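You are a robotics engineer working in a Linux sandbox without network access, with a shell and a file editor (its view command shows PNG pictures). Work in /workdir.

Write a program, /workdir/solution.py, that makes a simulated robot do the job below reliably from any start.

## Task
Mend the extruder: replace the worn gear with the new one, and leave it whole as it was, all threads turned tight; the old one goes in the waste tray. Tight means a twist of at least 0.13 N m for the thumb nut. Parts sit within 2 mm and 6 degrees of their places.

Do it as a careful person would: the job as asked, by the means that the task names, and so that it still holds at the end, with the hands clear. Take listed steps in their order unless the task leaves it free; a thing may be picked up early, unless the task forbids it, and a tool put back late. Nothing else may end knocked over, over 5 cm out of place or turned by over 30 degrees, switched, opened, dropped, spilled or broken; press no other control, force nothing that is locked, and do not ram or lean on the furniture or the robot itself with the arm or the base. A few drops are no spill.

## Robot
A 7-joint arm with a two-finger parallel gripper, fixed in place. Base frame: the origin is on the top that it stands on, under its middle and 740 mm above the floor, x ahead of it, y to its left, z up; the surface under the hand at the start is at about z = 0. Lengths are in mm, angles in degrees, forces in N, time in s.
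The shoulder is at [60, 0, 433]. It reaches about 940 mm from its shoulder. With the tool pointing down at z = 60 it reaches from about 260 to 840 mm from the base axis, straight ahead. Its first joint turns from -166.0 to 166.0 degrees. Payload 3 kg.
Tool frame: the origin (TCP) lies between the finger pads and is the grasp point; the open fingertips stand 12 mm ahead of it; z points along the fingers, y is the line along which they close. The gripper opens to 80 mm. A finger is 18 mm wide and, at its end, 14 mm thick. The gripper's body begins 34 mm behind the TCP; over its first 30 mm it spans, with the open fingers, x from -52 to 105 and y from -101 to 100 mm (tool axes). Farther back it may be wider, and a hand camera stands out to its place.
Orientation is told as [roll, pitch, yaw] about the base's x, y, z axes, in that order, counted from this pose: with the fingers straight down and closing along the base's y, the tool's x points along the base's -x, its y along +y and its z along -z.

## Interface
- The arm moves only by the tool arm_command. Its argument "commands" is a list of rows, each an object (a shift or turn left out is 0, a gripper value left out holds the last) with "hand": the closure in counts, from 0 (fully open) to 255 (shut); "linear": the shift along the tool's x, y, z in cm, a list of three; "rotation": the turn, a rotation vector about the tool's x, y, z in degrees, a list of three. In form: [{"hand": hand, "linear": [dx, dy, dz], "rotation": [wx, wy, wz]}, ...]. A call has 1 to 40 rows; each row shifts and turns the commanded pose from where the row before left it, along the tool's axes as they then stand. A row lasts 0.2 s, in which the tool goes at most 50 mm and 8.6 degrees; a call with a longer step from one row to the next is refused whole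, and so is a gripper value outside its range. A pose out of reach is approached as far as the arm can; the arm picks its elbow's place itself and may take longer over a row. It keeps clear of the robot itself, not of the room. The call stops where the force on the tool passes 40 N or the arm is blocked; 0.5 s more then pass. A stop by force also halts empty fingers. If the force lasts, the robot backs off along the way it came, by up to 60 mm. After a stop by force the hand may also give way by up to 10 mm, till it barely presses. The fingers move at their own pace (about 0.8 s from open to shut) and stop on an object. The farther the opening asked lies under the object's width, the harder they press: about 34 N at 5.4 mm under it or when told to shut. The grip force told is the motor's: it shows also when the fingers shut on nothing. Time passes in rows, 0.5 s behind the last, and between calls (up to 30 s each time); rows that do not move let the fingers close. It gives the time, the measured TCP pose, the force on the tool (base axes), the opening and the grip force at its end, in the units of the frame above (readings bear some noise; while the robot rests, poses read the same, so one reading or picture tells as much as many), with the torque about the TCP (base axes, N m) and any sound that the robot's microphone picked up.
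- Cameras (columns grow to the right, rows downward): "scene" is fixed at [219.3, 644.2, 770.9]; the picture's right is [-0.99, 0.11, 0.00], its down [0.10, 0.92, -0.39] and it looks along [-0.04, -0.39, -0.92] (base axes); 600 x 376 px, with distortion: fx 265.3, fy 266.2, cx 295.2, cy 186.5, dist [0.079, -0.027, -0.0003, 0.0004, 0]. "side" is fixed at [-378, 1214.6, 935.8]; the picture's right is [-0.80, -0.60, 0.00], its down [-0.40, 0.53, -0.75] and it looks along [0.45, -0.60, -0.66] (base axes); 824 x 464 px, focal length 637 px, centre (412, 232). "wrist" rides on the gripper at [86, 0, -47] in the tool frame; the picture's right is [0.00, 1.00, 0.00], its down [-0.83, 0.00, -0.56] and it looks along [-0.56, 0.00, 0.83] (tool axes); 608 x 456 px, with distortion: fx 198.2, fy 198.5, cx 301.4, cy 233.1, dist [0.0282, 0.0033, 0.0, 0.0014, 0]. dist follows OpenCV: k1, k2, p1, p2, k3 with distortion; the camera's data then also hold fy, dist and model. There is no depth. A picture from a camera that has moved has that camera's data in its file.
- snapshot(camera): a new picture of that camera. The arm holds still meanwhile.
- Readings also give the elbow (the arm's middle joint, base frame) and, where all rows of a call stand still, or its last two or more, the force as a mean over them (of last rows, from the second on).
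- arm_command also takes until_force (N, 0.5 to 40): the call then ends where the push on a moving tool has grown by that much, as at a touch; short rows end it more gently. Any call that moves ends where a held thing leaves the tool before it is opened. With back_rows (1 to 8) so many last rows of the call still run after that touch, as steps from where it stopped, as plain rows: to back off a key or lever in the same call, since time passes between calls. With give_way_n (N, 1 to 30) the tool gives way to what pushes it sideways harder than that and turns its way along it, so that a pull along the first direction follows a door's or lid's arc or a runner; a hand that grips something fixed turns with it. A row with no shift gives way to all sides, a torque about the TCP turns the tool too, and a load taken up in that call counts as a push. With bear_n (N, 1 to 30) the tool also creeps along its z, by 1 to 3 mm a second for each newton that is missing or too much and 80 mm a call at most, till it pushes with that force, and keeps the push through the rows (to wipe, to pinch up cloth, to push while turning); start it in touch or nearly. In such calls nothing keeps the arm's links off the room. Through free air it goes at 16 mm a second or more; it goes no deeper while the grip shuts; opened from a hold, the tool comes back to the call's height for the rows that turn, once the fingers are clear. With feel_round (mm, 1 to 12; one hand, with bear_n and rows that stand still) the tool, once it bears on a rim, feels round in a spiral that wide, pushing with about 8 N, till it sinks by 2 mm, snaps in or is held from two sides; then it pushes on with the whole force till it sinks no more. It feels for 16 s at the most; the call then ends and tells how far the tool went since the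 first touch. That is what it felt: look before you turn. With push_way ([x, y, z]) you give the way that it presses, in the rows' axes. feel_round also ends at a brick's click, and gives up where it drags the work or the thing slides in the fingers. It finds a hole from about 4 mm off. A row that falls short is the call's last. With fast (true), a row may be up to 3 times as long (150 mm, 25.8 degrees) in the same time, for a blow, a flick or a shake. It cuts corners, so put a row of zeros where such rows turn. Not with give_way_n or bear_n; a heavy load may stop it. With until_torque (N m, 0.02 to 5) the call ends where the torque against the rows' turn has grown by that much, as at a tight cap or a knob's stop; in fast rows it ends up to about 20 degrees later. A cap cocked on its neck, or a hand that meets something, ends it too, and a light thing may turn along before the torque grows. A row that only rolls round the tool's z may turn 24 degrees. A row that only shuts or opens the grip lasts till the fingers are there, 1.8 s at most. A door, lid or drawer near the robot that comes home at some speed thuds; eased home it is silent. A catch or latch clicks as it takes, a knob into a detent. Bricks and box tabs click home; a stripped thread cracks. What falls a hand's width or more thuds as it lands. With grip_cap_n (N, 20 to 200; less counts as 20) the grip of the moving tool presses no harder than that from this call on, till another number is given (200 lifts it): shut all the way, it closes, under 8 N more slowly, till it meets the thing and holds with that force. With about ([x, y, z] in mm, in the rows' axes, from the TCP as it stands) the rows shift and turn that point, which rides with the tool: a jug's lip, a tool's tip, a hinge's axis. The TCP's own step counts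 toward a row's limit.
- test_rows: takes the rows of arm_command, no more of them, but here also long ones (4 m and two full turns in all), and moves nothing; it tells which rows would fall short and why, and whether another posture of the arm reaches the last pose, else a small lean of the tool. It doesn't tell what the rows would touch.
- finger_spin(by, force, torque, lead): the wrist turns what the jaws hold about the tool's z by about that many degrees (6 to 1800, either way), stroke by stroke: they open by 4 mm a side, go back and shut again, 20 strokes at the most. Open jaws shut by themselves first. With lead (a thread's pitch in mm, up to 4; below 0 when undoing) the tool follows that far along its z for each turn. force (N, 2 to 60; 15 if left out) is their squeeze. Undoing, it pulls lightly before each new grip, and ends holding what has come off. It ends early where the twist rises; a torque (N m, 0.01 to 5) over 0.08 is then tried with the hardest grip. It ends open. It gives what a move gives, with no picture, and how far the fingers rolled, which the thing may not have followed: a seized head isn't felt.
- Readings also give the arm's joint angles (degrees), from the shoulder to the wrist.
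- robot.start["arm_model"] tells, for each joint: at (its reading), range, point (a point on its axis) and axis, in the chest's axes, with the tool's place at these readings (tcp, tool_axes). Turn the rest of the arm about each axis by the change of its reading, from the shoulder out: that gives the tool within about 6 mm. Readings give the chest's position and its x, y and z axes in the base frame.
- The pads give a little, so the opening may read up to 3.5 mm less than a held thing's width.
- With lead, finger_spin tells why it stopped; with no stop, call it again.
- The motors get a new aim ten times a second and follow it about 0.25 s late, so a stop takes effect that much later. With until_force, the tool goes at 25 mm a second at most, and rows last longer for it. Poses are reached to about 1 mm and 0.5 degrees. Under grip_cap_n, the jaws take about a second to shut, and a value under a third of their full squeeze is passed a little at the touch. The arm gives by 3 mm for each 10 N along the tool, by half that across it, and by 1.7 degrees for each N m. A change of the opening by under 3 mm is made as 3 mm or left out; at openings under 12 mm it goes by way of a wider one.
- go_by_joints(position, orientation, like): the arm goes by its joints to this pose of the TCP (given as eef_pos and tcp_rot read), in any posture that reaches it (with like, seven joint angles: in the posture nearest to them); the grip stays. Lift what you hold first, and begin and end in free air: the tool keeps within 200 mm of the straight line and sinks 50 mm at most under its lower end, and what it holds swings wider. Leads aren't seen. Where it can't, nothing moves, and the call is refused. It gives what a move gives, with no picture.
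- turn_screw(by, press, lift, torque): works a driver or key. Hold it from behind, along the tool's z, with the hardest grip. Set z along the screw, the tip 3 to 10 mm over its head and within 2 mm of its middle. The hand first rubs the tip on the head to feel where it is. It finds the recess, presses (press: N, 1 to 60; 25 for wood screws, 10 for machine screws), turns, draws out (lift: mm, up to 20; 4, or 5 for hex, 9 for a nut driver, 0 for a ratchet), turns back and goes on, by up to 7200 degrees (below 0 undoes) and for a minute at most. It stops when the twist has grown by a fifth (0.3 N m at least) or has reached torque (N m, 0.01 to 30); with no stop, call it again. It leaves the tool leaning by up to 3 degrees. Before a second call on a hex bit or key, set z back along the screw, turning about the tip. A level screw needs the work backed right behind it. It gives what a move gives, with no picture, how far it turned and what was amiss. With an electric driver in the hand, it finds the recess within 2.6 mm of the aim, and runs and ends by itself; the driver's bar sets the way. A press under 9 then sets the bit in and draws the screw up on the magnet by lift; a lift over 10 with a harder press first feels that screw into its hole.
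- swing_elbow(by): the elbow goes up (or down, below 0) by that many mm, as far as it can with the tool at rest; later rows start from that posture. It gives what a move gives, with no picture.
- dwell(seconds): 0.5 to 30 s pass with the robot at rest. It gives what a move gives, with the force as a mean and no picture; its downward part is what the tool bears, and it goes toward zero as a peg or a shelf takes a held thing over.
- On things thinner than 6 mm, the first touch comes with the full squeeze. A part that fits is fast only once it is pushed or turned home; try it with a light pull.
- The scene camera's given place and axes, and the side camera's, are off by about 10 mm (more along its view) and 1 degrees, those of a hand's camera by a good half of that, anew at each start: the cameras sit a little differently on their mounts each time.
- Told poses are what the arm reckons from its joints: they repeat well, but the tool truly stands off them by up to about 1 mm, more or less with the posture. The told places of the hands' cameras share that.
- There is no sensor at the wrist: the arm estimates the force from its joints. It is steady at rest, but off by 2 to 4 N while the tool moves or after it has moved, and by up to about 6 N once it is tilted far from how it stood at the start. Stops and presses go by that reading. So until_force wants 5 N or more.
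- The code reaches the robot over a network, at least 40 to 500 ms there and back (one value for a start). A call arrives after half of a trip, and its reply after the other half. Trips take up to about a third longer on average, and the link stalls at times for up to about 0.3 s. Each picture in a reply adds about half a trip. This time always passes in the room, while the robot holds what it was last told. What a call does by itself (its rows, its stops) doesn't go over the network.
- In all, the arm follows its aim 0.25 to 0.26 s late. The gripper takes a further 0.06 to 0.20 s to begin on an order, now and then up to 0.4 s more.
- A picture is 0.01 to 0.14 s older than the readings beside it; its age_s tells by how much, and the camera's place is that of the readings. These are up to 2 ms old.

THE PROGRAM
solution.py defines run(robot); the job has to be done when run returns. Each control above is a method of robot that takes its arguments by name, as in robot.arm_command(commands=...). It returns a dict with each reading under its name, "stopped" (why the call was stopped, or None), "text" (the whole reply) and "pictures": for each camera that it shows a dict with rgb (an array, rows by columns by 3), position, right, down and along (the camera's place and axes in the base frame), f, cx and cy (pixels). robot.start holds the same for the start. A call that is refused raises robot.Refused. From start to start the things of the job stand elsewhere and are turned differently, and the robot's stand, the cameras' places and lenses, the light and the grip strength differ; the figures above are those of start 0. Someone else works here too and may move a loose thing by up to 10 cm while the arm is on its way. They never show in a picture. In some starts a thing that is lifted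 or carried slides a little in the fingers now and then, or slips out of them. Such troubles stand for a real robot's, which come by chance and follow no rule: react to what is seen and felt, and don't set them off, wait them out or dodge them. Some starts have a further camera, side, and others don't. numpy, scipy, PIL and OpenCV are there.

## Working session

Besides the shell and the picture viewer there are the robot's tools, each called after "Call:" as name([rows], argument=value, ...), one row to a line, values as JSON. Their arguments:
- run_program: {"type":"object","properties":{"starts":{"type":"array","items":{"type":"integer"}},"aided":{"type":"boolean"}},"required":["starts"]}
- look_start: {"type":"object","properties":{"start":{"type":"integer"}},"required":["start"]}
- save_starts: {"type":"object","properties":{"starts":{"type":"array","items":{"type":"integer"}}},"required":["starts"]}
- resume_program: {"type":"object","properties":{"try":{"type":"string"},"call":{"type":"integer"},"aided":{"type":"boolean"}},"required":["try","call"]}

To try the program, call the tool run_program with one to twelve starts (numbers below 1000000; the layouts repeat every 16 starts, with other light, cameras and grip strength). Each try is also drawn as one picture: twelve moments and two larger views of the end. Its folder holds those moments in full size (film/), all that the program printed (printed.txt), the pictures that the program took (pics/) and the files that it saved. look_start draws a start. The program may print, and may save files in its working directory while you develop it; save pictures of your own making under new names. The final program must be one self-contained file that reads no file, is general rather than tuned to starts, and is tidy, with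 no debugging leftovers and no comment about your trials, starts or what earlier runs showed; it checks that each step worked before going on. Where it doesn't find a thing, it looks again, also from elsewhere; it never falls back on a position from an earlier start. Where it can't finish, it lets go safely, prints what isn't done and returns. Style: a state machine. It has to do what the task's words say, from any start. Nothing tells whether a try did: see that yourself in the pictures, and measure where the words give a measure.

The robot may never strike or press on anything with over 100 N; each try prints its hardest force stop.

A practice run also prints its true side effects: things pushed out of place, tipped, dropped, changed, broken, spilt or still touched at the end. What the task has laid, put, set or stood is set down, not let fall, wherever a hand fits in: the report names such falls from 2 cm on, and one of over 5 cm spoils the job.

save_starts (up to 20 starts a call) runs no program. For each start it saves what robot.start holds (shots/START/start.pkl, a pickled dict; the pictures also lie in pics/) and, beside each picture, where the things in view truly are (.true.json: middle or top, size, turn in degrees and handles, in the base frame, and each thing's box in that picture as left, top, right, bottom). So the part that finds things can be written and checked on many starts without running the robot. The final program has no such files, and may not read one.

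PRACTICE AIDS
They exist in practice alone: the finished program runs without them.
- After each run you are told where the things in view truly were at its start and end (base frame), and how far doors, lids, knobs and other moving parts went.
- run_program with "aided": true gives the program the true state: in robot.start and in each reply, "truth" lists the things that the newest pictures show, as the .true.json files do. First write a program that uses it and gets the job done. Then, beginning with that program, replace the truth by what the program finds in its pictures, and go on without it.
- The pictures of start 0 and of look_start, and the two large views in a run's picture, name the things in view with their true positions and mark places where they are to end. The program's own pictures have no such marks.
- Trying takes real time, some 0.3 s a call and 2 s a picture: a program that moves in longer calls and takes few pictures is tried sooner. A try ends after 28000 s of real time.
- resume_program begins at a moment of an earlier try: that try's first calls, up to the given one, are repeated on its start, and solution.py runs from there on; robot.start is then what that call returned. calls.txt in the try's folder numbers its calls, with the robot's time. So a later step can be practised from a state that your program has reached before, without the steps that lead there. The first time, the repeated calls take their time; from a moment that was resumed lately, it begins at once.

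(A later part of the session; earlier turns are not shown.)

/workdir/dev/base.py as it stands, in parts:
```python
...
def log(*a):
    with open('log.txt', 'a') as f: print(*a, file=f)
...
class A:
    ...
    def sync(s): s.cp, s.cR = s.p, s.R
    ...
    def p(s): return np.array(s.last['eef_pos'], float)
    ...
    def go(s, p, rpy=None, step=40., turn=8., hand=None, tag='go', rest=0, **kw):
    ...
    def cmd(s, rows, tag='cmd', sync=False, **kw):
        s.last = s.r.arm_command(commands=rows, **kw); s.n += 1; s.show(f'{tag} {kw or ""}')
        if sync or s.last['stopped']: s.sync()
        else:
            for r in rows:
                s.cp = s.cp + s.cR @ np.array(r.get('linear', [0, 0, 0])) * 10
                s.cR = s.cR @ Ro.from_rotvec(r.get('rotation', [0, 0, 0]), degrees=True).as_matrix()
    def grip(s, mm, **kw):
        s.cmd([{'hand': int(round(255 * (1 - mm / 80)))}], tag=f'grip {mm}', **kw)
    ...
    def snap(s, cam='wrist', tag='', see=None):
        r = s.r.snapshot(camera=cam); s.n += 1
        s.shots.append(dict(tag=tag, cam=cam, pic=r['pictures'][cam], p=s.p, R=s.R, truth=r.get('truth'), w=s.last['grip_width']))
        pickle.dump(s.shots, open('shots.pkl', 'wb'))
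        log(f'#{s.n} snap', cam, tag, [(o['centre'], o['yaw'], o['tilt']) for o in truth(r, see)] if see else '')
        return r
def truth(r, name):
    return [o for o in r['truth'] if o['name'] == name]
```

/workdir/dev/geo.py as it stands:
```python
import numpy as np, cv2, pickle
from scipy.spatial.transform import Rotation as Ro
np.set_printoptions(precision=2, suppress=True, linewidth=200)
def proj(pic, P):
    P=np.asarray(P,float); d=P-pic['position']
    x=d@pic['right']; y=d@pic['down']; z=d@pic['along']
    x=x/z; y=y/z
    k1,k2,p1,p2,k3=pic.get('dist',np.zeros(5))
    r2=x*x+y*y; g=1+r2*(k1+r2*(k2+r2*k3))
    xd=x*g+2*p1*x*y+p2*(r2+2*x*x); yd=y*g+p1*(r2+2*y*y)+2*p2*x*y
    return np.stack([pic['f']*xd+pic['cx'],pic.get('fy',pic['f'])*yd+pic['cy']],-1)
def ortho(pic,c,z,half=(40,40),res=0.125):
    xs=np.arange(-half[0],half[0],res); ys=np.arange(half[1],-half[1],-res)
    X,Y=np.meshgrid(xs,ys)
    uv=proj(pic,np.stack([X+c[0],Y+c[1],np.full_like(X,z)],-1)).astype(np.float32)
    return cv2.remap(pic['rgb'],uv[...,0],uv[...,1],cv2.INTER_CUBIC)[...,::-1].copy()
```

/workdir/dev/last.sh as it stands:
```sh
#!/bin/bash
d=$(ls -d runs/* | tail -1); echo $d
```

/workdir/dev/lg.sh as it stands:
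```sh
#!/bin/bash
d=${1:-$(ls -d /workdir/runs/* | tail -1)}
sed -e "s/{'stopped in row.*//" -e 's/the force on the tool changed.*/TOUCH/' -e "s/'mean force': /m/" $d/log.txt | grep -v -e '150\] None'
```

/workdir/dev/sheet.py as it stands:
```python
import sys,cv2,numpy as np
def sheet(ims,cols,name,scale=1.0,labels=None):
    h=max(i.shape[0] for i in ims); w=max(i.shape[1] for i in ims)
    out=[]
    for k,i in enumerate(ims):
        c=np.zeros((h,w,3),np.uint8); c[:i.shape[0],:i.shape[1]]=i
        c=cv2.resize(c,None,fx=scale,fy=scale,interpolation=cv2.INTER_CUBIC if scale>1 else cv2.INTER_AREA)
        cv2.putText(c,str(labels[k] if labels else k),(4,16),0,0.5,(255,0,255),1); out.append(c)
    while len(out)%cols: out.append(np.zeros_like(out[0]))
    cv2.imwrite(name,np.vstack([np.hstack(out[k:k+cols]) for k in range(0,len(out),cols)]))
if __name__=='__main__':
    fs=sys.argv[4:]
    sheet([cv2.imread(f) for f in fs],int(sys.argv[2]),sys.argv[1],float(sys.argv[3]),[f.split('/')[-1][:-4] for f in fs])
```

```bash
cd /workdir; d=$(dev/last.sh); dev/lg.sh; cat $d/printed.txt; ls $d/pics/*.png | xargs -n1 basename | tr '\n' ' '; tail -1 $d/calls.txt
```

```text
#1 cmd  | t 563.0 p [233.5, 543.6, 88.7] r [0.3, 0.2, 89.9] F [-1.8, -4.2, 10.2] T [-0.04, -0.04, -0.04] w 24.8 34.0  {m[-1.73, -4.18, 10.2]}
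#2 go [234 543  88] None  | t 564.0 p [233.5, 543.6, 88.7] r [0.3, 0.2, 89.9] F [-1.2, -2.3, 5.5] T [0.01, -0.05, -0.05] w 24.8 34.1  
#3 grip 45  | t 565.8 p [233.5, 543.5, 88.6] r [0.3, 0.2, 89.9] F [-0.2, 0.1, 0.4] T [0.03, -0.03, -0.01] w 44.8 0.0  {m[-0.21, 0.03, 0.57]}
#5 snap wrist  [([234.0, 543.0, 75.0], 8.0, 0)]
#7 go [ 11 562  30] None  | t 570.9 p [10.9, 561.7, 27.5] r [0.3, 0.3, 89.9] F [-0.3, 0.2, 1.1] T [0.07, 0.01, -0.04] w 51.8 0.0  
#8 go [ 11.  562.   13.8] None  | t 573.5 p [11.1, 562.1, 12.4] r [0.3, 0.2, 89.9] F [0.4, 1.0, 1.7] T [-0.06, 0.03, 0.06] w 51.8 0.0  
#9 grip 0  | t 575.5 p [10.6, 562.0, 12.3] r [0.1, 0.0, 89.8] F [0.7, 1.4, 3.3] T [0.15, 0.07, -0.01] w 35.0 34.0  {m[0.7, 0.4, 3.97]}
#10 snap wrist  [([11.0, 561.0, 5.0], -90.0, 0)]
#13 go [234 525 124] None  | t 580.5 p [233.5, 526.0, 123.1] r [0.0, 0.0, 89.8] F [-0.8, 0.4, 0.9] T [-0.02, -0.18, -0.04] w 35.0 33.6  
#14 snap wrist  [([234.0, 524.0, 114.0], -90.0, 0)]
#15 go [234 525 120] None {'until_force': 8} | t 582.6 p [233.5, 524.9, 118.4] r [0.0, 0.1, 89.8] F [-0.5, 1.0, 1.3] T [-0.16, -0.13, -0.02] w 35.0 33.8  
#16 go [234 525 116] None {'until_force': 8} | t 584.2 p [233.4, 525.3, 114.1] r [0.0, 0.1, 89.8] F [-1.2, 0.8, 1.6] T [-0.18, -0.17, -0.12] w 35.0 34.3  
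#17 go [234 525 112] None {'until_force': 8} | t 585.9 p [233.3, 525.5, 110.3] r [0.0, 0.0, 89.8] F [-1.1, 0.8, 1.5] T [-0.23, -0.2, -0.13] w 35.0 34.5  
#18 go [234 525 108] None {'until_force': 8} | t 587.5 p [233.6, 525.3, 106.4] r [0.0, 0.1, 89.8] F [-0.7, 0.5, 1.3] T [-0.23, -0.16, -0.03] w 35.0 33.4  
#19 go [234 525 104] None {'until_force': 8} | t 589.1 p [233.5, 525.4, 102.6] r [0.0, 0.0, 89.8] F [-1.6, 0.2, 1.5] T [-0.11, -0.26, -0.02] w 35.0 34.0  
#20 go [234 525 101] None {'until_force': 8} | t 590.5 p [233.5, 525.5, 99.2] r [0.0, 0.0, 89.8] F [-1.3, -0.2, 2.0] T [-0.13, -0.22, -0.05] w 35.0 34.0  
#21 go [234 525  98] None {'until_force': 8} | t 591.9 p [233.6, 526.1, 98.8] r [0.0, -0.1, 89.8] F [-0.9, -0.1, 7.3] T [-0.44, -0.13, 0.02] w 35.0 34.2  
#22 go [234 525  96] None {'until_force': 8} | t 593.1 p [233.7, 526.2, 98.7] r [0.0, -0.2, 89.8] F [-1.5, -1.1, 11.2] T [-0.41, -0.17, -0.01] w 35.0 34.6  
#23 snap wrist  [([234.0, 525.0, 91.0], -90.0, 0)]
#24 grip 52  | t 595.2 p [233.5, 525.9, 98.7] r [0.0, -0.2, 89.8] F [-0.8, -0.5, 1.8] T [-0.04, -0.17, -0.05] w 52.1 0.2  {m[-0.81, -0.45, 1.88]}
#26 snap wrist  [([234.0, 525.0, 91.0], -90.0, 0)]
#28 go [100 670  30] None  | t 600.2 p [99.0, 670.2, 28.2] r [0.0, 0.2, 89.9] F [0.2, -0.8, 0.5] T [0.04, -0.2, -0.03] w 40.1 0.2  
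#29 go [100 670  14] None  | t 602.6 p [99.3, 670.1, 12.5] r [0.0, 0.1, 89.8] F [-0.4, -0.5, 1.2] T [-0.02, -0.2, 0.01] w 40.1 0.0  
#30 grip 0  | t 603.8 p [99.3, 670.0, 12.4] r [0.0, 0.1, 89.8] F [-0.4, -0.6, 1.2] T [-0.04, -0.19, 0.0] w 21.2 33.7  {m[-0.35, -0.57, 1.22]}
#31 snap wrist  [([99.0, 670.0, 7.0], -94.0, 0), ([100.0, 449.0, 7.0], 90.0, 0)]
#34 go [234 591 126] None  | t 608.6 p [232.3, 591.2, 124.1] r [0.0, 0.1, 89.8] F [-1.0, -0.2, 1.6] T [0.01, -0.18, 0.06] w 21.2 34.6  
#35 snap wrist  [([233.0, 591.0, 119.0], -94.0, 0), ([100.0, 449.0, 7.0], 90.0, 0)]
#36 go [234 591 108] None {'until_force': 6} | t 612.2 p [232.7, 591.2, 113.8] r [0.0, 0.1, 89.8] F [-0.7, 1.5, 2.9] T [-0.16, -0.21, 0.06] w 21.2 34.3 stopped in row 12: TOUCH
#37 snap wrist  [([233.0, 591.0, 108.0], -94.0, 0), ([100.0, 449.0, 7.0], 90.0, 0)]
#38 finger_spin {'by': 1800, 'lead': 1.0, 'force': 30, 'torque': 0.2} | t 674.8 p [232.3, 591.1, 111.4] r [0.2, 0.9, -60.2] F [-1.3, -0.8, 0.9] T [0.05, -0.33, 0.07] w 34.2 0.0  {m[-1.2, -0.77, 0.95], 'fingers rolled': 1050.0, 'strokes': 7}
#39 snap wrist  [([233.0, 591.0, 106.0], -66.0, 0), ([100.0, 449.0, 7.0], 90.0, 0)]
#40 go [234.  591.  111.4] [0, 0, -60.2]  | t 676.3 p [234.4, 590.9, 111.3] r [-0.1, -0.3, -60.2] F [-1.7, -0.7, 1.5] T [0.06, -0.32, 0.02] w 34.2 0.0  
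#41 finger_spin {'by': 1800, 'lead': 1.0, 'force': 30, 'torque': 0.2} | t 736.3 p [232.6, 591.1, 108.7] r [-0.4, 0.2, -60.4] F [-0.6, -0.2, -0.2] T [-0.08, -0.18, 0.08] w 33.8 0.0  {m[-0.6, -0.22, 0.1], 'fingers rolled': 900.0, 'strokes': 6}
#42 snap wrist  [([232.0, 591.0, 103.0], 106.0, 0), ([100.0, 449.0, 7.0], 90.0, 0)]
#43 go [234.  591.  108.7] [0, 0, -60.4]  | t 737.8 p [233.1, 591.1, 108.7] r [0.0, 0.0, -60.4] F [-0.1, -0.1, 1.0] T [-0.09, -0.04, 0.0] w 33.8 0.0  
#44 finger_spin {'by': 1800, 'lead': 1.0, 'force': 30, 'torque': 0.2} | t 771.6 p [231.9, 591.5, 107.9] r [0.0, 0.1, 136.7] F [-1.0, -0.8, 0.4] T [0.04, -0.12, 0.02] w 32.9 0.1 the twist at the wrist rose to the torque asked for {m[-1.0, -0.74, 0.41], 'fingers rolled': 209.0, 'strokes': 4}
#45 snap wrist  [([232.0, 591.0, 102.0], -118.0, 0), ([100.0, 449.0, 7.0], 90.0, 0)]
175_wrist.png 181_wrist.png 185_wrist.png 194_wrist.png 197_wrist.png 203_wrist.png 207_wrist.png 209_wrist.png 212_wrist.png 216_wrist.png 219_wrist.png 188 771.9 s snapshot
```

```bash
cd /workdir; cat > dev/e8.py <<'EOF'
def run(robot):
    a = A(robot)
    a.go([232.3,591.2,108.5],[0,0,136.7]); a.grip(0)
    for i in range(22):
        a.cmd([{'rotation':[0,0,2]}], tag=f'+{2*i+2}')
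        if i%4==3: a.snap(see='thumb nut')
        if abs(a.last['torque'][2])>0.8: break
    r=a.snap(see='geared extruder')
    a.grip(36); a.go(a.p+[0,0,40]); a.go(a.cp,[0,0,90]); a.sync()
    a.go([100,600,150]); a.go([100,600,30], hand=42); a.go([100,600,14], step=2); a.grip(0); a.snap(see='feed knob')
    a.go([100,600,150]); a.go([233.3,509.2,150]); a.go([233.3,509.2,126]); a.snap(see='feed knob')
    for z in (122,118,116,114,112,111,110,109,108,107,106,105,104,103,102):
        a.go([233.3,509.2,z], step=1)
        if a.last['wrist_force'][2]>25: break
    a.snap(see='feed knob')
EOF
cat dev/base.py dev/e8.py > solution.py
```

```text
(no output)
```

Call:
resume_program(try="008_start0", call=187, aided=true)

```text
start 0: the program ran to its end; ended at 833 s after 58 calls; force stops 0; side effects: ex knob is still touched; picture: runs/009_start0/film.png
truly, at the start (base frame, mm): new gear middle [220.0, 251.0, 11.0], turned 8.0 degrees; gear cover middle [234.0, 525.0, 91.0], turned -90.0 degrees; thumb nut middle [234.0, 591.0, 102.0], turned -90.0 degrees; thumb nut middle [234.0, 459.0, 102.0], turned -90.0 degrees; feed knob middle [234.0, 509.0, 105.0], turned -90.0 degrees; worn gear middle [234.0, 543.0, 75.0], turned -82.0 degrees; scrap top [264.0, 775.0, 4.0], turned -90.0 degrees; geared extruder middle [229.0, 525.0, 53.0], turned -90.0 degrees
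truly, at the end (base frame, mm): new gear middle [233.0, 544.0, 75.0], turned 8.0 degrees; gear cover middle [233.0, 525.0, 91.0], turned -89.0 degrees; thumb nut middle [232.0, 591.0, 102.0], turned -132.0 degrees; thumb nut middle [100.0, 449.0, 7.0], turned 90.0 degrees; feed knob middle [233.0, 509.0, 104.0], turned -90.0 degrees; worn gear middle [262.0, 771.0, 15.0], turned -83.0 degrees; scrap top [264.0, 775.0, 4.0], turned -90.0 degrees; geared extruder middle [228.0, 525.0, 53.0], turned -89.0 degrees; leaflet middle [463.0, 469.0, 133.0], turned -88.0 degrees; waste tray middle [264.0, 775.0, 13.0], turned -90.0 degrees
```

```bash
cd /workdir; d=$(dev/last.sh); dev/lg.sh; cat $d/printed.txt; tail -1 $d/calls.txt
```

```text
#1 go [232.3 591.2 108.5] [0, 0, 136.7]  | t 772.6 p [232.6, 591.4, 109.1] r [0.0, 0.0, 136.7] F [-1.4, -0.2, 0.6] T [-0.05, -0.2, 0.04] w 32.9 0.1  
#2 grip 0  | t 774.0 p [232.2, 590.9, 108.8] r [0.1, 0.1, 136.8] F [-3.2, -2.4, 1.9] T [-0.21, -0.13, 0.09] w 20.8 34.3  {m[-2.45, -1.31, 1.06]}
#3 +2  | t 775.1 p [232.3, 590.8, 108.8] r [0.0, 0.0, 135.3] F [-1.7, -1.0, 1.2] T [-0.12, -0.13, 0.23] w 20.8 33.8  
#4 +4  | t 776.1 p [232.2, 590.8, 108.8] r [0.0, 0.0, 133.5] F [-0.7, -0.4, 0.6] T [0.04, -0.2, 0.34] w 20.8 33.6  
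#5 +6  | t 777.1 p [232.2, 590.8, 108.7] r [0.0, 0.0, 131.5] F [-0.4, 0.3, 1.2] T [-0.04, -0.33, 0.26] w 20.8 33.7  
#6 +8  | t 778.1 p [232.2, 590.8, 108.7] r [0.1, 0.0, 129.5] F [-0.5, 0.4, 1.4] T [0.1, -0.08, 0.23] w 20.8 33.9  
#7 snap wrist  [([232.0, 591.0, 102.0], -124.0, 0), ([100.0, 449.0, 7.0], 90.0, 0)]
#8 +10  | t 779.6 p [232.1, 590.8, 108.7] r [0.1, 0.0, 127.6] F [-1.6, 0.0, 1.5] T [0.07, -0.33, 0.22] w 20.8 34.4  
#9 +12  | t 780.6 p [232.1, 590.8, 108.7] r [0.0, 0.0, 125.4] F [-0.9, 1.1, 1.6] T [-0.07, -0.2, 0.23] w 20.8 33.9  
#10 +14  | t 781.6 p [232.1, 590.7, 108.7] r [0.1, -0.1, 123.7] F [-1.9, -0.9, 1.9] T [0.04, -0.19, 0.35] w 20.8 33.2  
#11 +16  | t 782.6 p [232.1, 590.8, 108.7] r [0.0, -0.1, 121.6] F [0.1, 0.0, 0.8] T [-0.01, -0.03, 0.24] w 20.9 33.9  
#12 snap wrist  [([232.0, 591.0, 102.0], -130.0, 0), ([100.0, 449.0, 7.0], 90.0, 0)]
#13 +18  | t 784.0 p [232.1, 590.8, 108.7] r [0.1, -0.1, 119.8] F [-3.2, 0.1, 0.7] T [0.12, -0.23, 0.22] w 21.0 33.6  
#14 +20  | t 785.0 p [232.2, 590.4, 108.7] r [0.1, -0.1, 117.4] F [-1.7, -2.4, 1.6] T [0.11, -0.18, 0.2] w 21.1 33.8  
#15 +22  | t 786.0 p [232.1, 590.6, 108.7] r [0.1, -0.1, 115.7] F [-2.3, -2.7, 0.6] T [0.07, -0.22, 0.31] w 21.1 34.0  
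#16 +24  | t 787.0 p [232.1, 590.5, 108.7] r [0.1, -0.2, 113.3] F [-3.5, -1.5, 1.0] T [0.07, -0.07, 0.33] w 21.2 33.9  
#17 snap wrist  [([232.0, 591.0, 102.0], -131.0, 0), ([100.0, 449.0, 7.0], 90.0, 0)]
#18 +26  | t 788.5 p [232.0, 590.7, 108.6] r [0.2, -0.1, 111.4] F [-2.3, -2.7, -0.1] T [-0.06, -0.23, 0.24] w 21.4 33.4  
#19 +28  | t 789.5 p [232.1, 590.5, 108.6] r [0.2, -0.2, 109.6] F [-2.6, -0.3, -0.4] T [-0.09, -0.3, 0.16] w 21.4 34.0  
#20 +30  | t 790.6 p [232.0, 590.7, 108.6] r [-0.1, 0.1, 107.2] F [-2.5, -2.6, 1.3] T [-0.14, -0.12, 0.2] w 21.4 34.0  
#21 +32  | t 791.6 p [232.0, 590.4, 108.5] r [0.0, 0.1, 105.3] F [-3.5, -1.6, 1.7] T [-0.14, -0.04, 0.16] w 21.2 34.2  
#22 snap wrist  [([232.0, 591.0, 102.0], -132.0, 0), ([100.0, 449.0, 7.0], 90.0, 0)]
#23 +34  | t 793.0 p [232.0, 590.6, 108.5] r [0.1, -0.2, 103.3] F [-3.5, -2.3, 0.7] T [-0.17, -0.18, 0.28] w 21.2 33.7  
#24 +36  | t 794.1 p [231.9, 590.5, 108.7] r [0.2, -0.3, 101.4] F [-3.6, -1.5, 2.1] T [-0.24, -0.03, 0.24] w 21.1 33.6  
#25 +38  | t 795.1 p [231.9, 590.8, 108.6] r [0.0, -0.1, 99.0] F [-2.3, 0.2, 0.6] T [-0.23, -0.01, 0.28] w 21.0 33.7  
#26 +40  | t 796.1 p [231.8, 591.0, 108.6] r [0.1, 0.0, 97.0] F [-3.5, 1.0, 0.2] T [-0.22, -0.16, 0.18] w 20.9 33.9  
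#27 snap wrist  [([232.0, 591.0, 102.0], -132.0, 0), ([100.0, 449.0, 7.0], 90.0, 0)]
#28 +42  | t 797.5 p [231.8, 590.8, 108.6] r [0.2, -0.1, 95.4] F [-3.8, -0.1, 1.3] T [-0.22, -0.18, 0.26] w 20.9 34.0  
#29 +44  | t 798.6 p [231.8, 591.0, 108.6] r [0.2, -0.1, 93.4] F [-4.1, -1.9, 0.8] T [-0.12, -0.27, 0.26] w 20.9 34.1  
#30 snap wrist  [([228.0, 525.0, 53.0], -89.0, 0)]
#31 grip 36  | t 800.7 p [231.8, 591.0, 108.5] r [0.2, 0.0, 93.2] F [-0.5, 1.1, 0.2] T [-0.2, -0.2, 0.09] w 35.8 0.1  {m[-0.89, 0.92, 0.29]}
#32 go [231.8 591.  148.5] None  | t 801.9 p [231.8, 590.1, 148.1] r [0.2, 0.0, 93.2] F [-0.2, 1.2, -0.5] T [-0.14, -0.05, 0.0] w 35.8 0.2  
#33 go [231.8 591.  148.5] [0, 0, 90]  | t 802.9 p [231.4, 590.5, 149.0] r [0.2, 0.0, 90.4] F [-0.3, 0.3, -0.3] T [-0.03, -0.12, -0.09] w 35.8 0.1  
#35 go [100 600  30] None  | t 805.9 p [101.0, 600.9, 30.2] r [0.1, -0.1, 90.3] F [-1.1, 0.1, 1.3] T [0.01, -0.28, 0.02] w 41.8 0.0  
#36 go [100 600  14] None  | t 808.4 p [100.7, 600.7, 12.8] r [0.1, -0.1, 90.4] F [-0.1, 0.1, 1.2] T [-0.03, -0.13, 0.09] w 41.8 0.1  
#37 grip 0  | t 810.3 p [100.8, 600.7, 13.0] r [0.1, -0.1, 90.4] F [-0.1, 0.1, 1.3] T [-0.01, -0.13, 0.12] w 25.1 33.9  {m[-0.1, 0.04, 1.29]}
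#38 snap wrist  [([101.0, 600.0, 9.0], -90.0, 0)]
#40 go [233.3 509.2 150. ] None  | t 814.1 p [233.0, 509.4, 149.6] r [0.2, -0.2, 90.4] F [-1.1, -1.1, 0.3] T [0.25, -0.19, -0.06] w 25.1 33.8  
#41 go [233.3 509.2 126. ] None  | t 815.2 p [234.0, 509.8, 125.4] r [0.1, -0.1, 90.4] F [-0.7, 0.5, 1.2] T [-0.1, -0.12, 0.1] w 25.1 34.4  
#42 snap wrist  [([234.0, 508.0, 121.0], -90.0, 0)]
#43 go [233.3 509.2 122. ] None  | t 817.2 p [233.5, 509.7, 121.6] r [0.1, -0.1, 90.4] F [-0.1, 0.7, 1.8] T [-0.04, -0.11, 0.1] w 25.1 33.9  
#44 go [233.3 509.2 118. ] None  | t 818.9 p [233.4, 510.3, 117.9] r [0.1, -0.1, 90.4] F [0.3, 1.3, 2.0] T [0.01, -0.06, 0.09] w 25.1 34.3  
#45 go [233.3 509.2 116. ] None  | t 820.1 p [233.1, 510.8, 117.4] r [0.1, -0.2, 90.4] F [-0.7, 0.5, 5.8] T [0.0, -0.13, 0.11] w 25.1 34.3  
#46 go [233.3 509.2 114. ] None  | t 821.3 p [233.0, 510.4, 117.3] r [0.2, -0.3, 90.4] F [-2.7, -0.6, 11.7] T [-0.02, -0.07, 0.09] w 25.1 34.3  
#47 go [233.3 509.2 112. ] None  | t 822.5 p [232.9, 510.4, 117.2] r [0.2, -0.3, 90.5] F [-3.4, -2.2, 16.4] T [-0.03, -0.04, 0.11] w 25.1 33.9  
#48 go [233.3 509.2 111. ] None  | t 823.6 p [233.0, 510.4, 110.5] r [0.2, -0.2, 90.4] F [-2.6, 2.4, 2.5] T [0.08, -0.13, 0.11] w 25.1 33.8  
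#49 go [233.3 509.2 110. ] None  | t 824.5 p [233.0, 510.4, 110.1] r [0.1, -0.2, 90.4] F [-2.5, 2.6, 3.0] T [0.1, -0.13, 0.06] w 25.1 33.9  
#50 go [233.3 509.2 109. ] None  | t 825.6 p [233.0, 510.4, 110.0] r [0.1, -0.2, 90.4] F [-2.9, 1.4, 5.9] T [0.07, -0.13, 0.04] w 25.1 34.0  
#51 go [233.3 509.2 108. ] None  | t 826.6 p [233.0, 510.4, 110.0] r [0.1, -0.2, 90.4] F [-3.0, 1.3, 6.2] T [0.06, -0.13, 0.06] w 25.1 34.1  
#52 go [233.3 509.2 107. ] None  | t 827.6 p [233.1, 510.5, 110.0] r [0.1, -0.2, 90.4] F [-3.2, 0.3, 8.6] T [0.07, -0.14, 0.06] w 25.1 33.7  
#53 go [233.3 509.2 106. ] None  | t 828.6 p [233.0, 510.5, 110.0] r [0.1, -0.2, 90.4] F [-3.7, -0.8, 11.2] T [0.07, -0.13, 0.06] w 25.1 34.2  
#54 go [233.3 509.2 105. ] None  | t 829.6 p [233.0, 510.6, 110.0] r [0.1, -0.2, 90.4] F [-4.0, -1.8, 13.6] T [0.04, -0.11, 0.06] w 25.1 34.4  
#55 go [233.3 509.2 104. ] None  | t 830.7 p [233.0, 510.6, 109.9] r [0.1, -0.3, 90.4] F [-4.4, -3.0, 16.3] T [0.02, -0.1, 0.05] w 25.1 34.3  
#56 go [233.3 509.2 103. ] None  | t 831.7 p [233.0, 510.7, 109.9] r [0.1, -0.3, 90.4] F [-4.8, -4.1, 18.8] T [0.01, -0.11, 0.07] w 25.1 34.3  
#57 go [233.3 509.2 102. ] None  | t 832.8 p [232.7, 510.6, 108.5] r [0.1, -0.2, 90.4] F [-5.5, -4.4, 19.1] T [-0.01, -0.01, 0.06] w 25.1 33.7  {'heard': 'snap'}
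#58 snap wrist  [([233.0, 509.0, 104.0], -90.0, 0)]
245 833.1 s snapshot
```

```bash
cd /workdir
cat > dev/e9.py <<'EOF'
def run(robot):
    a = A(robot)
    o = truth(robot.start, 'gear cover')[0]; c = np.array(o['centre']); yaw = o['yaw']
    g = np.array(truth(robot.start, 'new gear')[0]['centre'])
    E = Ro.from_euler('z', yaw, degrees=True).as_matrix()
    def L(x, y, z): return np.array([c[0], c[1], 0]) + E @ [x, y, z]
    a.go([a.p[0], a.p[1], 340])
    a.go(L(40, -20, 330), [0,0,yaw+90]); a.snap(tag='over')
    a.go(L(0, 0, 200), [0,0,yaw+90]); a.snap(tag='c0')
    a.go(L(0, 0, 145), [0,0,yaw+90]); a.snap(tag='c1')
    a.go(L(0, 0, 145), [0,0,yaw+180]); a.snap(tag='c2')
    a.go(L(0, 0, 145), [0,0,yaw+270]); a.snap(tag='c3')
    a.go(L(0, 0, 145), [0,0,yaw+340]); a.snap(tag='c4')
    log(a.last['joint angles'])
    a.go(L(0, 0, 145), [0,0,yaw+180]); 
    a.go(L(-66, 0, 145), [0,0,yaw+180]); a.snap(tag='c5')
    a.go(L(66, 0, 145), [0,0,yaw+180]); a.snap(tag='c6')
    a.go(L(0, -180, 200), [0,0,yaw+180]); a.snap(tag='park')
    a.go([g[0], g[1], 130]); a.snap(tag='gear')
    log(a.last['joint angles'])
EOF
cat dev/base.py dev/e9.py > solution.py
```

```text
(no output)
```

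Call:
run_program(starts=[0,1,2,3,4,5,6,8,11,12,13,15], aided=true)

```text
start 0: the program ran to its end; ended at 32 s after 22 calls; force stops 0; side effects: none; picture: runs/010_start0/film.png
truly, at the start (base frame, mm): new gear middle [220.0, 251.0, 11.0], turned 8.0 degrees; gear cover middle [234.0, 525.0, 91.0], turned -90.0 degrees; thumb nut middle [234.0, 591.0, 102.0], turned -90.0 degrees; thumb nut middle [234.0, 459.0, 102.0], turned -90.0 degrees; feed knob middle [234.0, 509.0, 105.0], turned -90.0 degrees; worn gear middle [234.0, 543.0, 75.0], turned -82.0 degrees; scrap top [264.0, 775.0, 4.0], turned -90.0 degrees; geared extruder middle [229.0, 525.0, 53.0], turned -90.0 degrees
truly, at the end (base frame, mm): new gear middle [220.0, 251.0, 11.0], turned 8.0 degrees; gear cover middle [234.0, 525.0, 91.0], turned -90.0 degrees; thumb nut middle [234.0, 591.0, 102.0], turned -90.0 degrees; thumb nut middle [234.0, 459.0, 102.0], turned -90.0 degrees; feed knob middle [234.0, 509.0, 105.0], turned -90.0 degrees; worn gear middle [234.0, 543.0, 75.0], turned -82.0 degrees; scrap top [264.0, 775.0, 4.0], turned -90.0 degrees; geared extruder middle [229.0, 525.0, 53.0], turned -90.0 degrees; leaflet middle [463.0, 469.0, 133.0], turned -88.0 degrees

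start 1: the program ran to its end; ended at 27 s after 22 calls; force stops 0; side effects: none; picture: runs/010_start1/film.png
truly, at the start (base frame, mm): new gear middle [306.0, 122.0, 11.0], turned 108.0 degrees; gear cover middle [501.0, 170.0, 91.0], turned -135.0 degrees; thumb nut middle [548.0, 217.0, 102.0], turned -135.0 degrees; thumb nut middle [455.0, 124.0, 102.0], turned -135.0 degrees; feed knob middle [490.0, 159.0, 105.0], turned -135.0 degrees; worn gear middle [514.0, 183.0, 75.0], turned -128.0 degrees; scrap top [699.0, 326.0, 4.0], turned -135.0 degrees; geared extruder middle [498.0, 174.0, 53.0], turned -135.0 degrees
truly, at the end (base frame, mm): new gear middle [306.0, 122.0, 11.0], turned 108.0 degrees; gear cover middle [501.0, 170.0, 91.0], turned -135.0 degrees; thumb nut middle [548.0, 217.0, 102.0], turned -135.0 degrees; thumb nut middle [455.0, 124.0, 102.0], turned -135.0 degrees; feed knob middle [490.0, 159.0, 105.0], turned -135.0 degrees; worn gear middle [514.0, 183.0, 75.0], turned -128.0 degrees; scrap top [699.0, 326.0, 4.0], turned -135.0 degrees; geared extruder middle [498.0, 174.0, 53.0], turned -135.0 degrees; leaflet middle [611.0, -65.0, 133.0], turned -138.0 degrees

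start 2: the program ran to its end; ended at 32 s after 22 calls; force stops 0; side effects: none; picture: runs/010_start2/film.png
truly, at the start (base frame, mm): new gear middle [-1.0, 390.0, 11.0], turned 79.0 degrees; gear cover middle [184.0, 525.0, 91.0], turned -90.0 degrees; thumb nut middle [184.0, 591.0, 102.0], turned -90.0 degrees; thumb nut middle [184.0, 459.0, 102.0], turned -90.0 degrees; feed knob middle [184.0, 509.0, 105.0], turned -90.0 degrees; worn gear middle [184.0, 543.0, 75.0], turned -83.0 degrees; scrap top [214.0, 775.0, 4.0], turned -90.0 degrees; geared extruder middle [179.0, 525.0, 53.0], turned -90.0 degrees; leaflet middle [385.0, 415.0, 133.0], turned -87.0 degrees
truly, at the end (base frame, mm): new gear middle [-1.0, 390.0, 11.0], turned 79.0 degrees; gear cover middle [184.0, 525.0, 91.0], turned -90.0 degrees; thumb nut middle [184.0, 591.0, 102.0], turned -90.0 degrees; thumb nut middle [184.0, 459.0, 102.0], turned -90.0 degrees; feed knob middle [184.0, 509.0, 105.0], turned -90.0 degrees; worn gear middle [184.0, 543.0, 75.0], turned -83.0 degrees; scrap top [214.0, 775.0, 4.0], turned -90.0 degrees; geared extruder middle [179.0, 525.0, 53.0], turned -90.0 degrees; leaflet middle [385.0, 415.0, 133.0], turned -87.0 degrees

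start 3: the program ran to its end; ended at 25 s after 22 calls; force stops 0; side effects: none; picture: runs/010_start3/film.png
truly, at the start (base frame, mm): new gear middle [138.0, 349.0, 11.0], turned -145.0 degrees; gear cover middle [134.0, 525.0, 91.0], turned -90.0 degrees; thumb nut middle [134.0, 591.0, 102.0], turned -90.0 degrees; thumb nut middle [134.0, 459.0, 102.0], turned -90.0 degrees; feed knob middle [134.0, 509.0, 105.0], turned -90.0 degrees; worn gear middle [134.0, 543.0, 75.0], turned -83.0 degrees; scrap top [164.0, 775.0, 4.0], turned -90.0 degrees; geared extruder middle [129.0, 525.0, 53.0], turned -90.0 degrees
truly, at the end (base frame, mm): new gear middle [138.0, 349.0, 11.0], turned -145.0 degrees; gear cover middle [134.0, 525.0, 91.0], turned -90.0 degrees; thumb nut middle [134.0, 591.0, 102.0], turned -90.0 degrees; thumb nut middle [134.0, 459.0, 102.0], turned -90.0 degrees; feed knob middle [134.0, 509.0, 105.0], turned -90.0 degrees; worn gear middle [134.0, 543.0, 75.0], turned -83.0 degrees; scrap top [164.0, 775.0, 4.0], turned -90.0 degrees; geared extruder middle [129.0, 525.0, 53.0], turned -90.0 degrees; leaflet middle [380.0, 569.0, 133.0], turned -92.0 degrees; waste tray middle [164.0, 775.0, 13.0], turned -90.0 degrees

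start 4: the program ran to its end; ended at 27 s after 22 calls; force stops 0; side effects: none; picture: runs/010_start4/film.png
truly, at the start (base frame, mm): new gear middle [327.0, 309.0, 11.0], turned -64.0 degrees; gear cover middle [284.0, 525.0, 91.0], turned -90.0 degrees; thumb nut middle [284.0, 591.0, 102.0], turned -90.0 degrees; thumb nut middle [284.0, 459.0, 102.0], turned -90.0 degrees; feed knob middle [284.0, 509.0, 105.0], turned -90.0 degrees; worn gear middle [284.0, 543.0, 75.0], turned -82.0 degrees; scrap top [314.0, 775.0, 4.0], turned -90.0 degrees; geared extruder middle [279.0, 525.0, 53.0], turned -90.0 degrees; leaflet middle [505.0, 408.0, 133.0], turned -89.0 degrees
truly, at the end (base frame, mm): new gear middle [327.0, 309.0, 11.0], turned -64.0 degrees; gear cover middle [284.0, 525.0, 91.0], turned -90.0 degrees; thumb nut middle [284.0, 591.0, 102.0], turned -90.0 degrees; thumb nut middle [284.0, 459.0, 102.0], turned -90.0 degrees; feed knob middle [284.0, 509.0, 105.0], turned -90.0 degrees; worn gear middle [284.0, 543.0, 75.0], turned -82.0 degrees; scrap top [314.0, 775.0, 4.0], turned -90.0 degrees; leaflet middle [505.0, 408.0, 133.0], turned -89.0 degrees; geared extruder middle [279.0, 525.0, 53.0], turned -90.0 degrees

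start 5: the program ran to its end; ended at 29 s after 22 calls; force stops 0; side effects: none; picture: runs/010_start5/film.png
truly, at the start (base frame, mm): new gear middle [285.0, 88.0, 11.0], turned 94.0 degrees; gear cover middle [466.0, 206.0, 91.0], turned -135.0 degrees; thumb nut middle [513.0, 252.0, 102.0], turned -135.0 degrees; thumb nut middle [419.0, 159.0, 102.0], turned -135.0 degrees; feed knob middle [455.0, 194.0, 105.0], turned -135.0 degrees; worn gear middle [479.0, 219.0, 75.0], turned -128.0 degrees; scrap top [664.0, 361.0, 4.0], turned -135.0 degrees; geared extruder middle [462.0, 209.0, 53.0], turned -135.0 degrees; leaflet middle [704.0, 62.0, 133.0], turned -136.0 degrees; waste tray middle [664.0, 361.0, 13.0], turned -135.0 degrees
truly, at the end (base frame, mm): new gear middle [285.0, 88.0, 11.0], turned 94.0 degrees; gear cover middle [466.0, 206.0, 91.0], turned -135.0 degrees; thumb nut middle [513.0, 252.0, 102.0], turned -135.0 degrees; thumb nut middle [419.0, 159.0, 102.0], turned -135.0 degrees; feed knob middle [455.0, 194.0, 105.0], turned -135.0 degrees; worn gear middle [479.0, 219.0, 75.0], turned -128.0 degrees; scrap top [664.0, 361.0, 4.0], turned -135.0 degrees; geared extruder middle [462.0, 209.0, 53.0], turned -135.0 degrees; leaflet middle [704.0, 62.0, 133.0], turned -136.0 degrees

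start 6: the program ran to its end; ended at 30 s after 22 calls; force stops 0; side effects: none; picture: runs/010_start6/film.png
truly, at the start (base frame, mm): new gear middle [241.0, 253.0, 11.0], turned -33.0 degrees; gear cover middle [284.0, 475.0, 91.0], turned -90.0 degrees; thumb nut middle [284.0, 541.0, 102.0], turned -90.0 degrees; thumb nut middle [284.0, 409.0, 102.0], turned -90.0 degrees; feed knob middle [284.0, 459.0, 105.0], turned -90.0 degrees; worn gear middle [284.0, 493.0, 75.0], turned -82.0 degrees; scrap top [314.0, 725.0, 4.0], turned -90.0 degrees; geared extruder middle [279.0, 475.0, 53.0], turned -90.0 degrees; waste tray middle [314.0, 725.0, 13.0], turned -90.0 degrees; leaflet middle [523.0, 380.0, 133.0], turned -104.0 degrees
truly, at the end (base frame, mm): new gear middle [241.0, 253.0, 11.0], turned -33.0 degrees; gear cover middle [284.0, 475.0, 91.0], turned -90.0 degrees; thumb nut middle [284.0, 541.0, 102.0], turned -90.0 degrees; thumb nut middle [284.0, 409.0, 102.0], turned -90.0 degrees; feed knob middle [284.0, 459.0, 105.0], turned -90.0 degrees; worn gear middle [284.0, 493.0, 75.0], turned -82.0 degrees; scrap top [314.0, 725.0, 4.0], turned -90.0 degrees; geared extruder middle [279.0, 475.0, 53.0], turned -90.0 degrees; leaflet middle [523.0, 380.0, 133.0], turned -104.0 degrees

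start 8: the program ran to its end; ended at 25 s after 22 calls; force stops 0; side effects: none; picture: runs/010_start8/film.png
truly, at the start (base frame, mm): new gear middle [353.0, 292.0, 11.0], turned 62.0 degrees; gear cover middle [284.0, 475.0, 91.0], turned -90.0 degrees; thumb nut middle [284.0, 541.0, 102.0], turned -90.0 degrees; thumb nut middle [284.0, 409.0, 102.0], turned -90.0 degrees; feed knob middle [284.0, 459.0, 105.0], turned -90.0 degrees; worn gear middle [284.0, 493.0, 75.0], turned -82.0 degrees; scrap top [314.0, 725.0, 4.0], turned -90.0 degrees; geared extruder middle [279.0, 475.0, 53.0], turned -90.0 degrees; leaflet middle [547.0, 478.0, 133.0], turned -82.0 degrees
truly, at the end (base frame, mm): new gear middle [353.0, 292.0, 11.0], turned 62.0 degrees; gear cover middle [284.0, 475.0, 91.0], turned -90.0 degrees; thumb nut middle [284.0, 541.0, 102.0], turned -90.0 degrees; thumb nut middle [284.0, 409.0, 102.0], turned -90.0 degrees; feed knob middle [284.0, 459.0, 105.0], turned -90.0 degrees; worn gear middle [284.0, 493.0, 75.0], turned -82.0 degrees; scrap top [314.0, 725.0, 4.0], turned -90.0 degrees; geared extruder middle [279.0, 475.0, 53.0], turned -90.0 degrees; leaflet middle [547.0, 478.0, 133.0], turned -82.0 degrees

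start 11: the program ran to its end; ended at 30 s after 22 calls; force stops 0; side effects: none; picture: runs/010_start11/film.png
truly, at the start (base frame, mm): new gear middle [142.0, 385.0, 11.0], turned -154.0 degrees; gear cover middle [284.0, 475.0, 91.0], turned -90.0 degrees; thumb nut middle [284.0, 541.0, 102.0], turned -90.0 degrees; thumb nut middle [284.0, 409.0, 102.0], turned -90.0 degrees; feed knob middle [284.0, 459.0, 105.0], turned -90.0 degrees; worn gear middle [284.0, 493.0, 75.0], turned -82.0 degrees; scrap top [314.0, 725.0, 4.0], turned -90.0 degrees; geared extruder middle [279.0, 475.0, 53.0], turned -90.0 degrees
truly, at the end (base frame, mm): new gear middle [142.0, 385.0, 11.0], turned -154.0 degrees; gear cover middle [284.0, 475.0, 91.0], turned -90.0 degrees; thumb nut middle [284.0, 541.0, 102.0], turned -90.0 degrees; thumb nut middle [284.0, 409.0, 102.0], turned -90.0 degrees; feed knob middle [284.0, 459.0, 105.0], turned -90.0 degrees; worn gear middle [284.0, 493.0, 75.0], turned -82.0 degrees; scrap top [314.0, 725.0, 4.0], turned -90.0 degrees; geared extruder middle [279.0, 475.0, 53.0], turned -90.0 degrees; waste tray middle [314.0, 725.0, 13.0], turned -90.0 degrees; leaflet middle [526.0, 551.0, 133.0], turned -95.0 degrees

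start 12: the program ran to its end; ended at 39 s after 22 calls; force stops 0; side effects: none; picture: runs/010_start12/film.png
truly, at the start (base frame, mm): new gear middle [418.0, 108.0, 11.0], turned 21.0 degrees; gear cover middle [607.0, 206.0, 91.0], turned -135.0 degrees; thumb nut middle [654.0, 252.0, 102.0], turned -135.0 degrees; thumb nut middle [561.0, 159.0, 102.0], turned -135.0 degrees; feed knob middle [596.0, 194.0, 105.0], turned -135.0 degrees; worn gear middle [620.0, 219.0, 75.0], turned -128.0 degrees; scrap top [805.0, 361.0, 4.0], turned -135.0 degrees; leaflet middle [730.0, 2.0, 133.0], turned -147.0 degrees; geared extruder middle [604.0, 209.0, 53.0], turned -135.0 degrees
truly, at the end (base frame, mm): new gear middle [418.0, 108.0, 11.0], turned 21.0 degrees; gear cover middle [607.0, 206.0, 91.0], turned -135.0 degrees; thumb nut middle [654.0, 252.0, 102.0], turned -135.0 degrees; thumb nut middle [561.0, 159.0, 102.0], turned -135.0 degrees; feed knob middle [596.0, 194.0, 105.0], turned -135.0 degrees; worn gear middle [620.0, 219.0, 75.0], turned -128.0 degrees; scrap top [805.0, 361.0, 4.0], turned -135.0 degrees; geared extruder middle [604.0, 209.0, 53.0], turned -135.0 degrees; leaflet middle [730.0, 2.0, 133.0], turned -147.0 degrees

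start 13: the program ran to its end; ended at 28 s after 22 calls; force stops 0; side effects: none; picture: runs/010_start13/film.png
truly, at the start (base frame, mm): new gear middle [15.0, 309.0, 11.0], turned -81.0 degrees; gear cover middle [184.0, 525.0, 91.0], turned -90.0 degrees; thumb nut middle [184.0, 591.0, 102.0], turned -90.0 degrees; thumb nut middle [184.0, 459.0, 102.0], turned -90.0 degrees; feed knob middle [184.0, 509.0, 105.0], turned -90.0 degrees; worn gear middle [184.0, 543.0, 75.0], turned -82.0 degrees; scrap top [214.0, 775.0, 4.0], turned -90.0 degrees; geared extruder middle [179.0, 525.0, 53.0], turned -90.0 degrees
truly, at the end (base frame, mm): new gear middle [15.0, 309.0, 11.0], turned -81.0 degrees; gear cover middle [184.0, 525.0, 91.0], turned -90.0 degrees; thumb nut middle [184.0, 591.0, 102.0], turned -90.0 degrees; thumb nut middle [184.0, 459.0, 102.0], turned -90.0 degrees; feed knob middle [184.0, 509.0, 105.0], turned -90.0 degrees; worn gear middle [184.0, 543.0, 75.0], turned -82.0 degrees; scrap top [214.0, 775.0, 4.0], turned -90.0 degrees; geared extruder middle [179.0, 525.0, 53.0], turned -90.0 degrees; leaflet middle [419.0, 467.0, 133.0], turned -85.0 degrees

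start 15: the program ran to its end; ended at 26 s after 22 calls; force stops 0; side effects: none; picture: runs/010_start15/film.png
truly, at the start (base frame, mm): new gear middle [237.0, 298.0, 11.0], turned -71.0 degrees; gear cover middle [234.0, 475.0, 91.0], turned -90.0 degrees; thumb nut middle [234.0, 541.0, 102.0], turned -90.0 degrees; thumb nut middle [234.0, 409.0, 102.0], turned -90.0 degrees; feed knob middle [234.0, 459.0, 105.0], turned -90.0 degrees; worn gear middle [234.0, 493.0, 75.0], turned -82.0 degrees; scrap top [264.0, 725.0, 4.0], turned -90.0 degrees; leaflet middle [451.0, 340.0, 133.0], turned -96.0 degrees
truly, at the end (base frame, mm): new gear middle [237.0, 298.0, 11.0], turned -71.0 degrees; gear cover middle [234.0, 475.0, 91.0], turned -90.0 degrees; thumb nut middle [234.0, 541.0, 102.0], turned -90.0 degrees; thumb nut middle [234.0, 409.0, 102.0], turned -90.0 degrees; feed knob middle [234.0, 459.0, 105.0], turned -90.0 degrees; worn gear middle [234.0, 493.0, 75.0], turned -82.0 degrees; scrap top [264.0, 725.0, 4.0], turned -90.0 degrees; geared extruder middle [229.0, 475.0, 53.0], turned -90.0 degrees; leaflet middle [451.0, 340.0, 133.0], turned -96.0 degrees; waste tray middle [264.0, 725.0, 13.0], turned -90.0 degrees
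```

```bash
cd /workdir; ls runs; for d in $(ls -d runs/* | tail -12); do echo $d $(grep '^\[' $d/log.txt) $(grep -c -e reach -e stopped $d/log.txt); done
```

```text
002_start0
003_start0
004_start0
005_start0
006_start0
007_start0
008_start0
009_start0
010_start0
010_start1
010_start11
010_start12
010_start13
010_start15
010_start2
010_start3
010_start4
010_start5
010_start6
010_start8
runs/010_start0 [13.2, 53.3, 57.4, 120.0, -65.9, 47.7, -137.5] [20.4, 15.4, 19.7, 163.7, -70.9, 5.2, 20.1] 0
runs/010_start1 [-29.6, 32.3, 43.4, 137.4, -52.2, 27.8, -147.2] [28.4, 12.8, -15.6, 170.5, -50.7, -4.6, 18.8] 0
runs/010_start11 [7.7, 45.7, 53.2, 126.0, -61.7, 40.9, -145.2] [42.5, 21.6, 25.4, 151.6, -45.9, 12.5, 21.5] 0
runs/010_start12 [-12.8, 39.6, 32.3, 116.6, -37.7, 34.2, -159.6] [13.3, 16.8, 2.1, 158.1, -6.3, 5.4, -23.5] 0
runs/010_start13 [24.1, 44.5, 49.5, 123.6, -57.3, 39.4, -136.1] [78.0, 14.8, 6.8, 164.0, -53.3, 2.1, 47.9] 0
runs/010_start15 [9.5, 45.5, 55.1, 129.5, -64.6, 40.7, -137.4] [25.5, 17.8, 21.2, 158.7, -52.7, 7.8, 8.0] 0
runs/010_start2 [24.9, 43.7, 48.6, 123.8, -56.5, 38.5, -136.3] [71.7, 20.3, 18.7, 152.5, -39.0, 10.2, 37.9] 0
runs/010_start3 [53.8, 30.9, 25.0, 128.5, -30.1, 26.0, -147.0] [80.5, 15.5, -1.1, 161.0, 7.9, 3.3, -18.5] 0
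runs/010_start4 [20.9, 44.8, 44.8, 117.7, -51.4, 39.5, -150.1] [30.9, 20.3, 12.8, 151.0, -24.9, 10.2, -22.6] 0
runs/010_start5 [-26.2, 31.4, 44.9, 140.2, -54.3, 27.0, -139.8] [19.4, 14.8, -17.5, 164.7, -102.5, -4.5, 60.2] 0
runs/010_start6 [17.5, 38.2, 43.1, 127.4, -50.6, 33.4, -150.9] [46.6, 13.3, -0.9, 167.1, -31.7, -0.4, -12.5] 0
runs/010_start8 [15.7, 39.2, 44.7, 127.2, -52.0, 34.2, -150.6] [27.2, 20.5, 12.3, 150.5, -23.7, 10.2, -27.9] 0
```

```bash
cd /workdir; python3 -c "
import sys; sys.path.insert(0,'dev')
from geo import *; from sheet import sheet
ims=[];lab=[]
for s in (0,1,4,5,13,15):
    S={x['tag']:x for x in pickle.load(open(f'runs/010_start{s}/shots.pkl','rb'))}
    for t in ('over','gear'):
        ims.append(S[t]['pic']['rgb'][...,::-1]); lab.append(f'{s} {t}')
sheet(ims,4,'v/a.png',0.7,lab)
"
```

```text
(no output)
```

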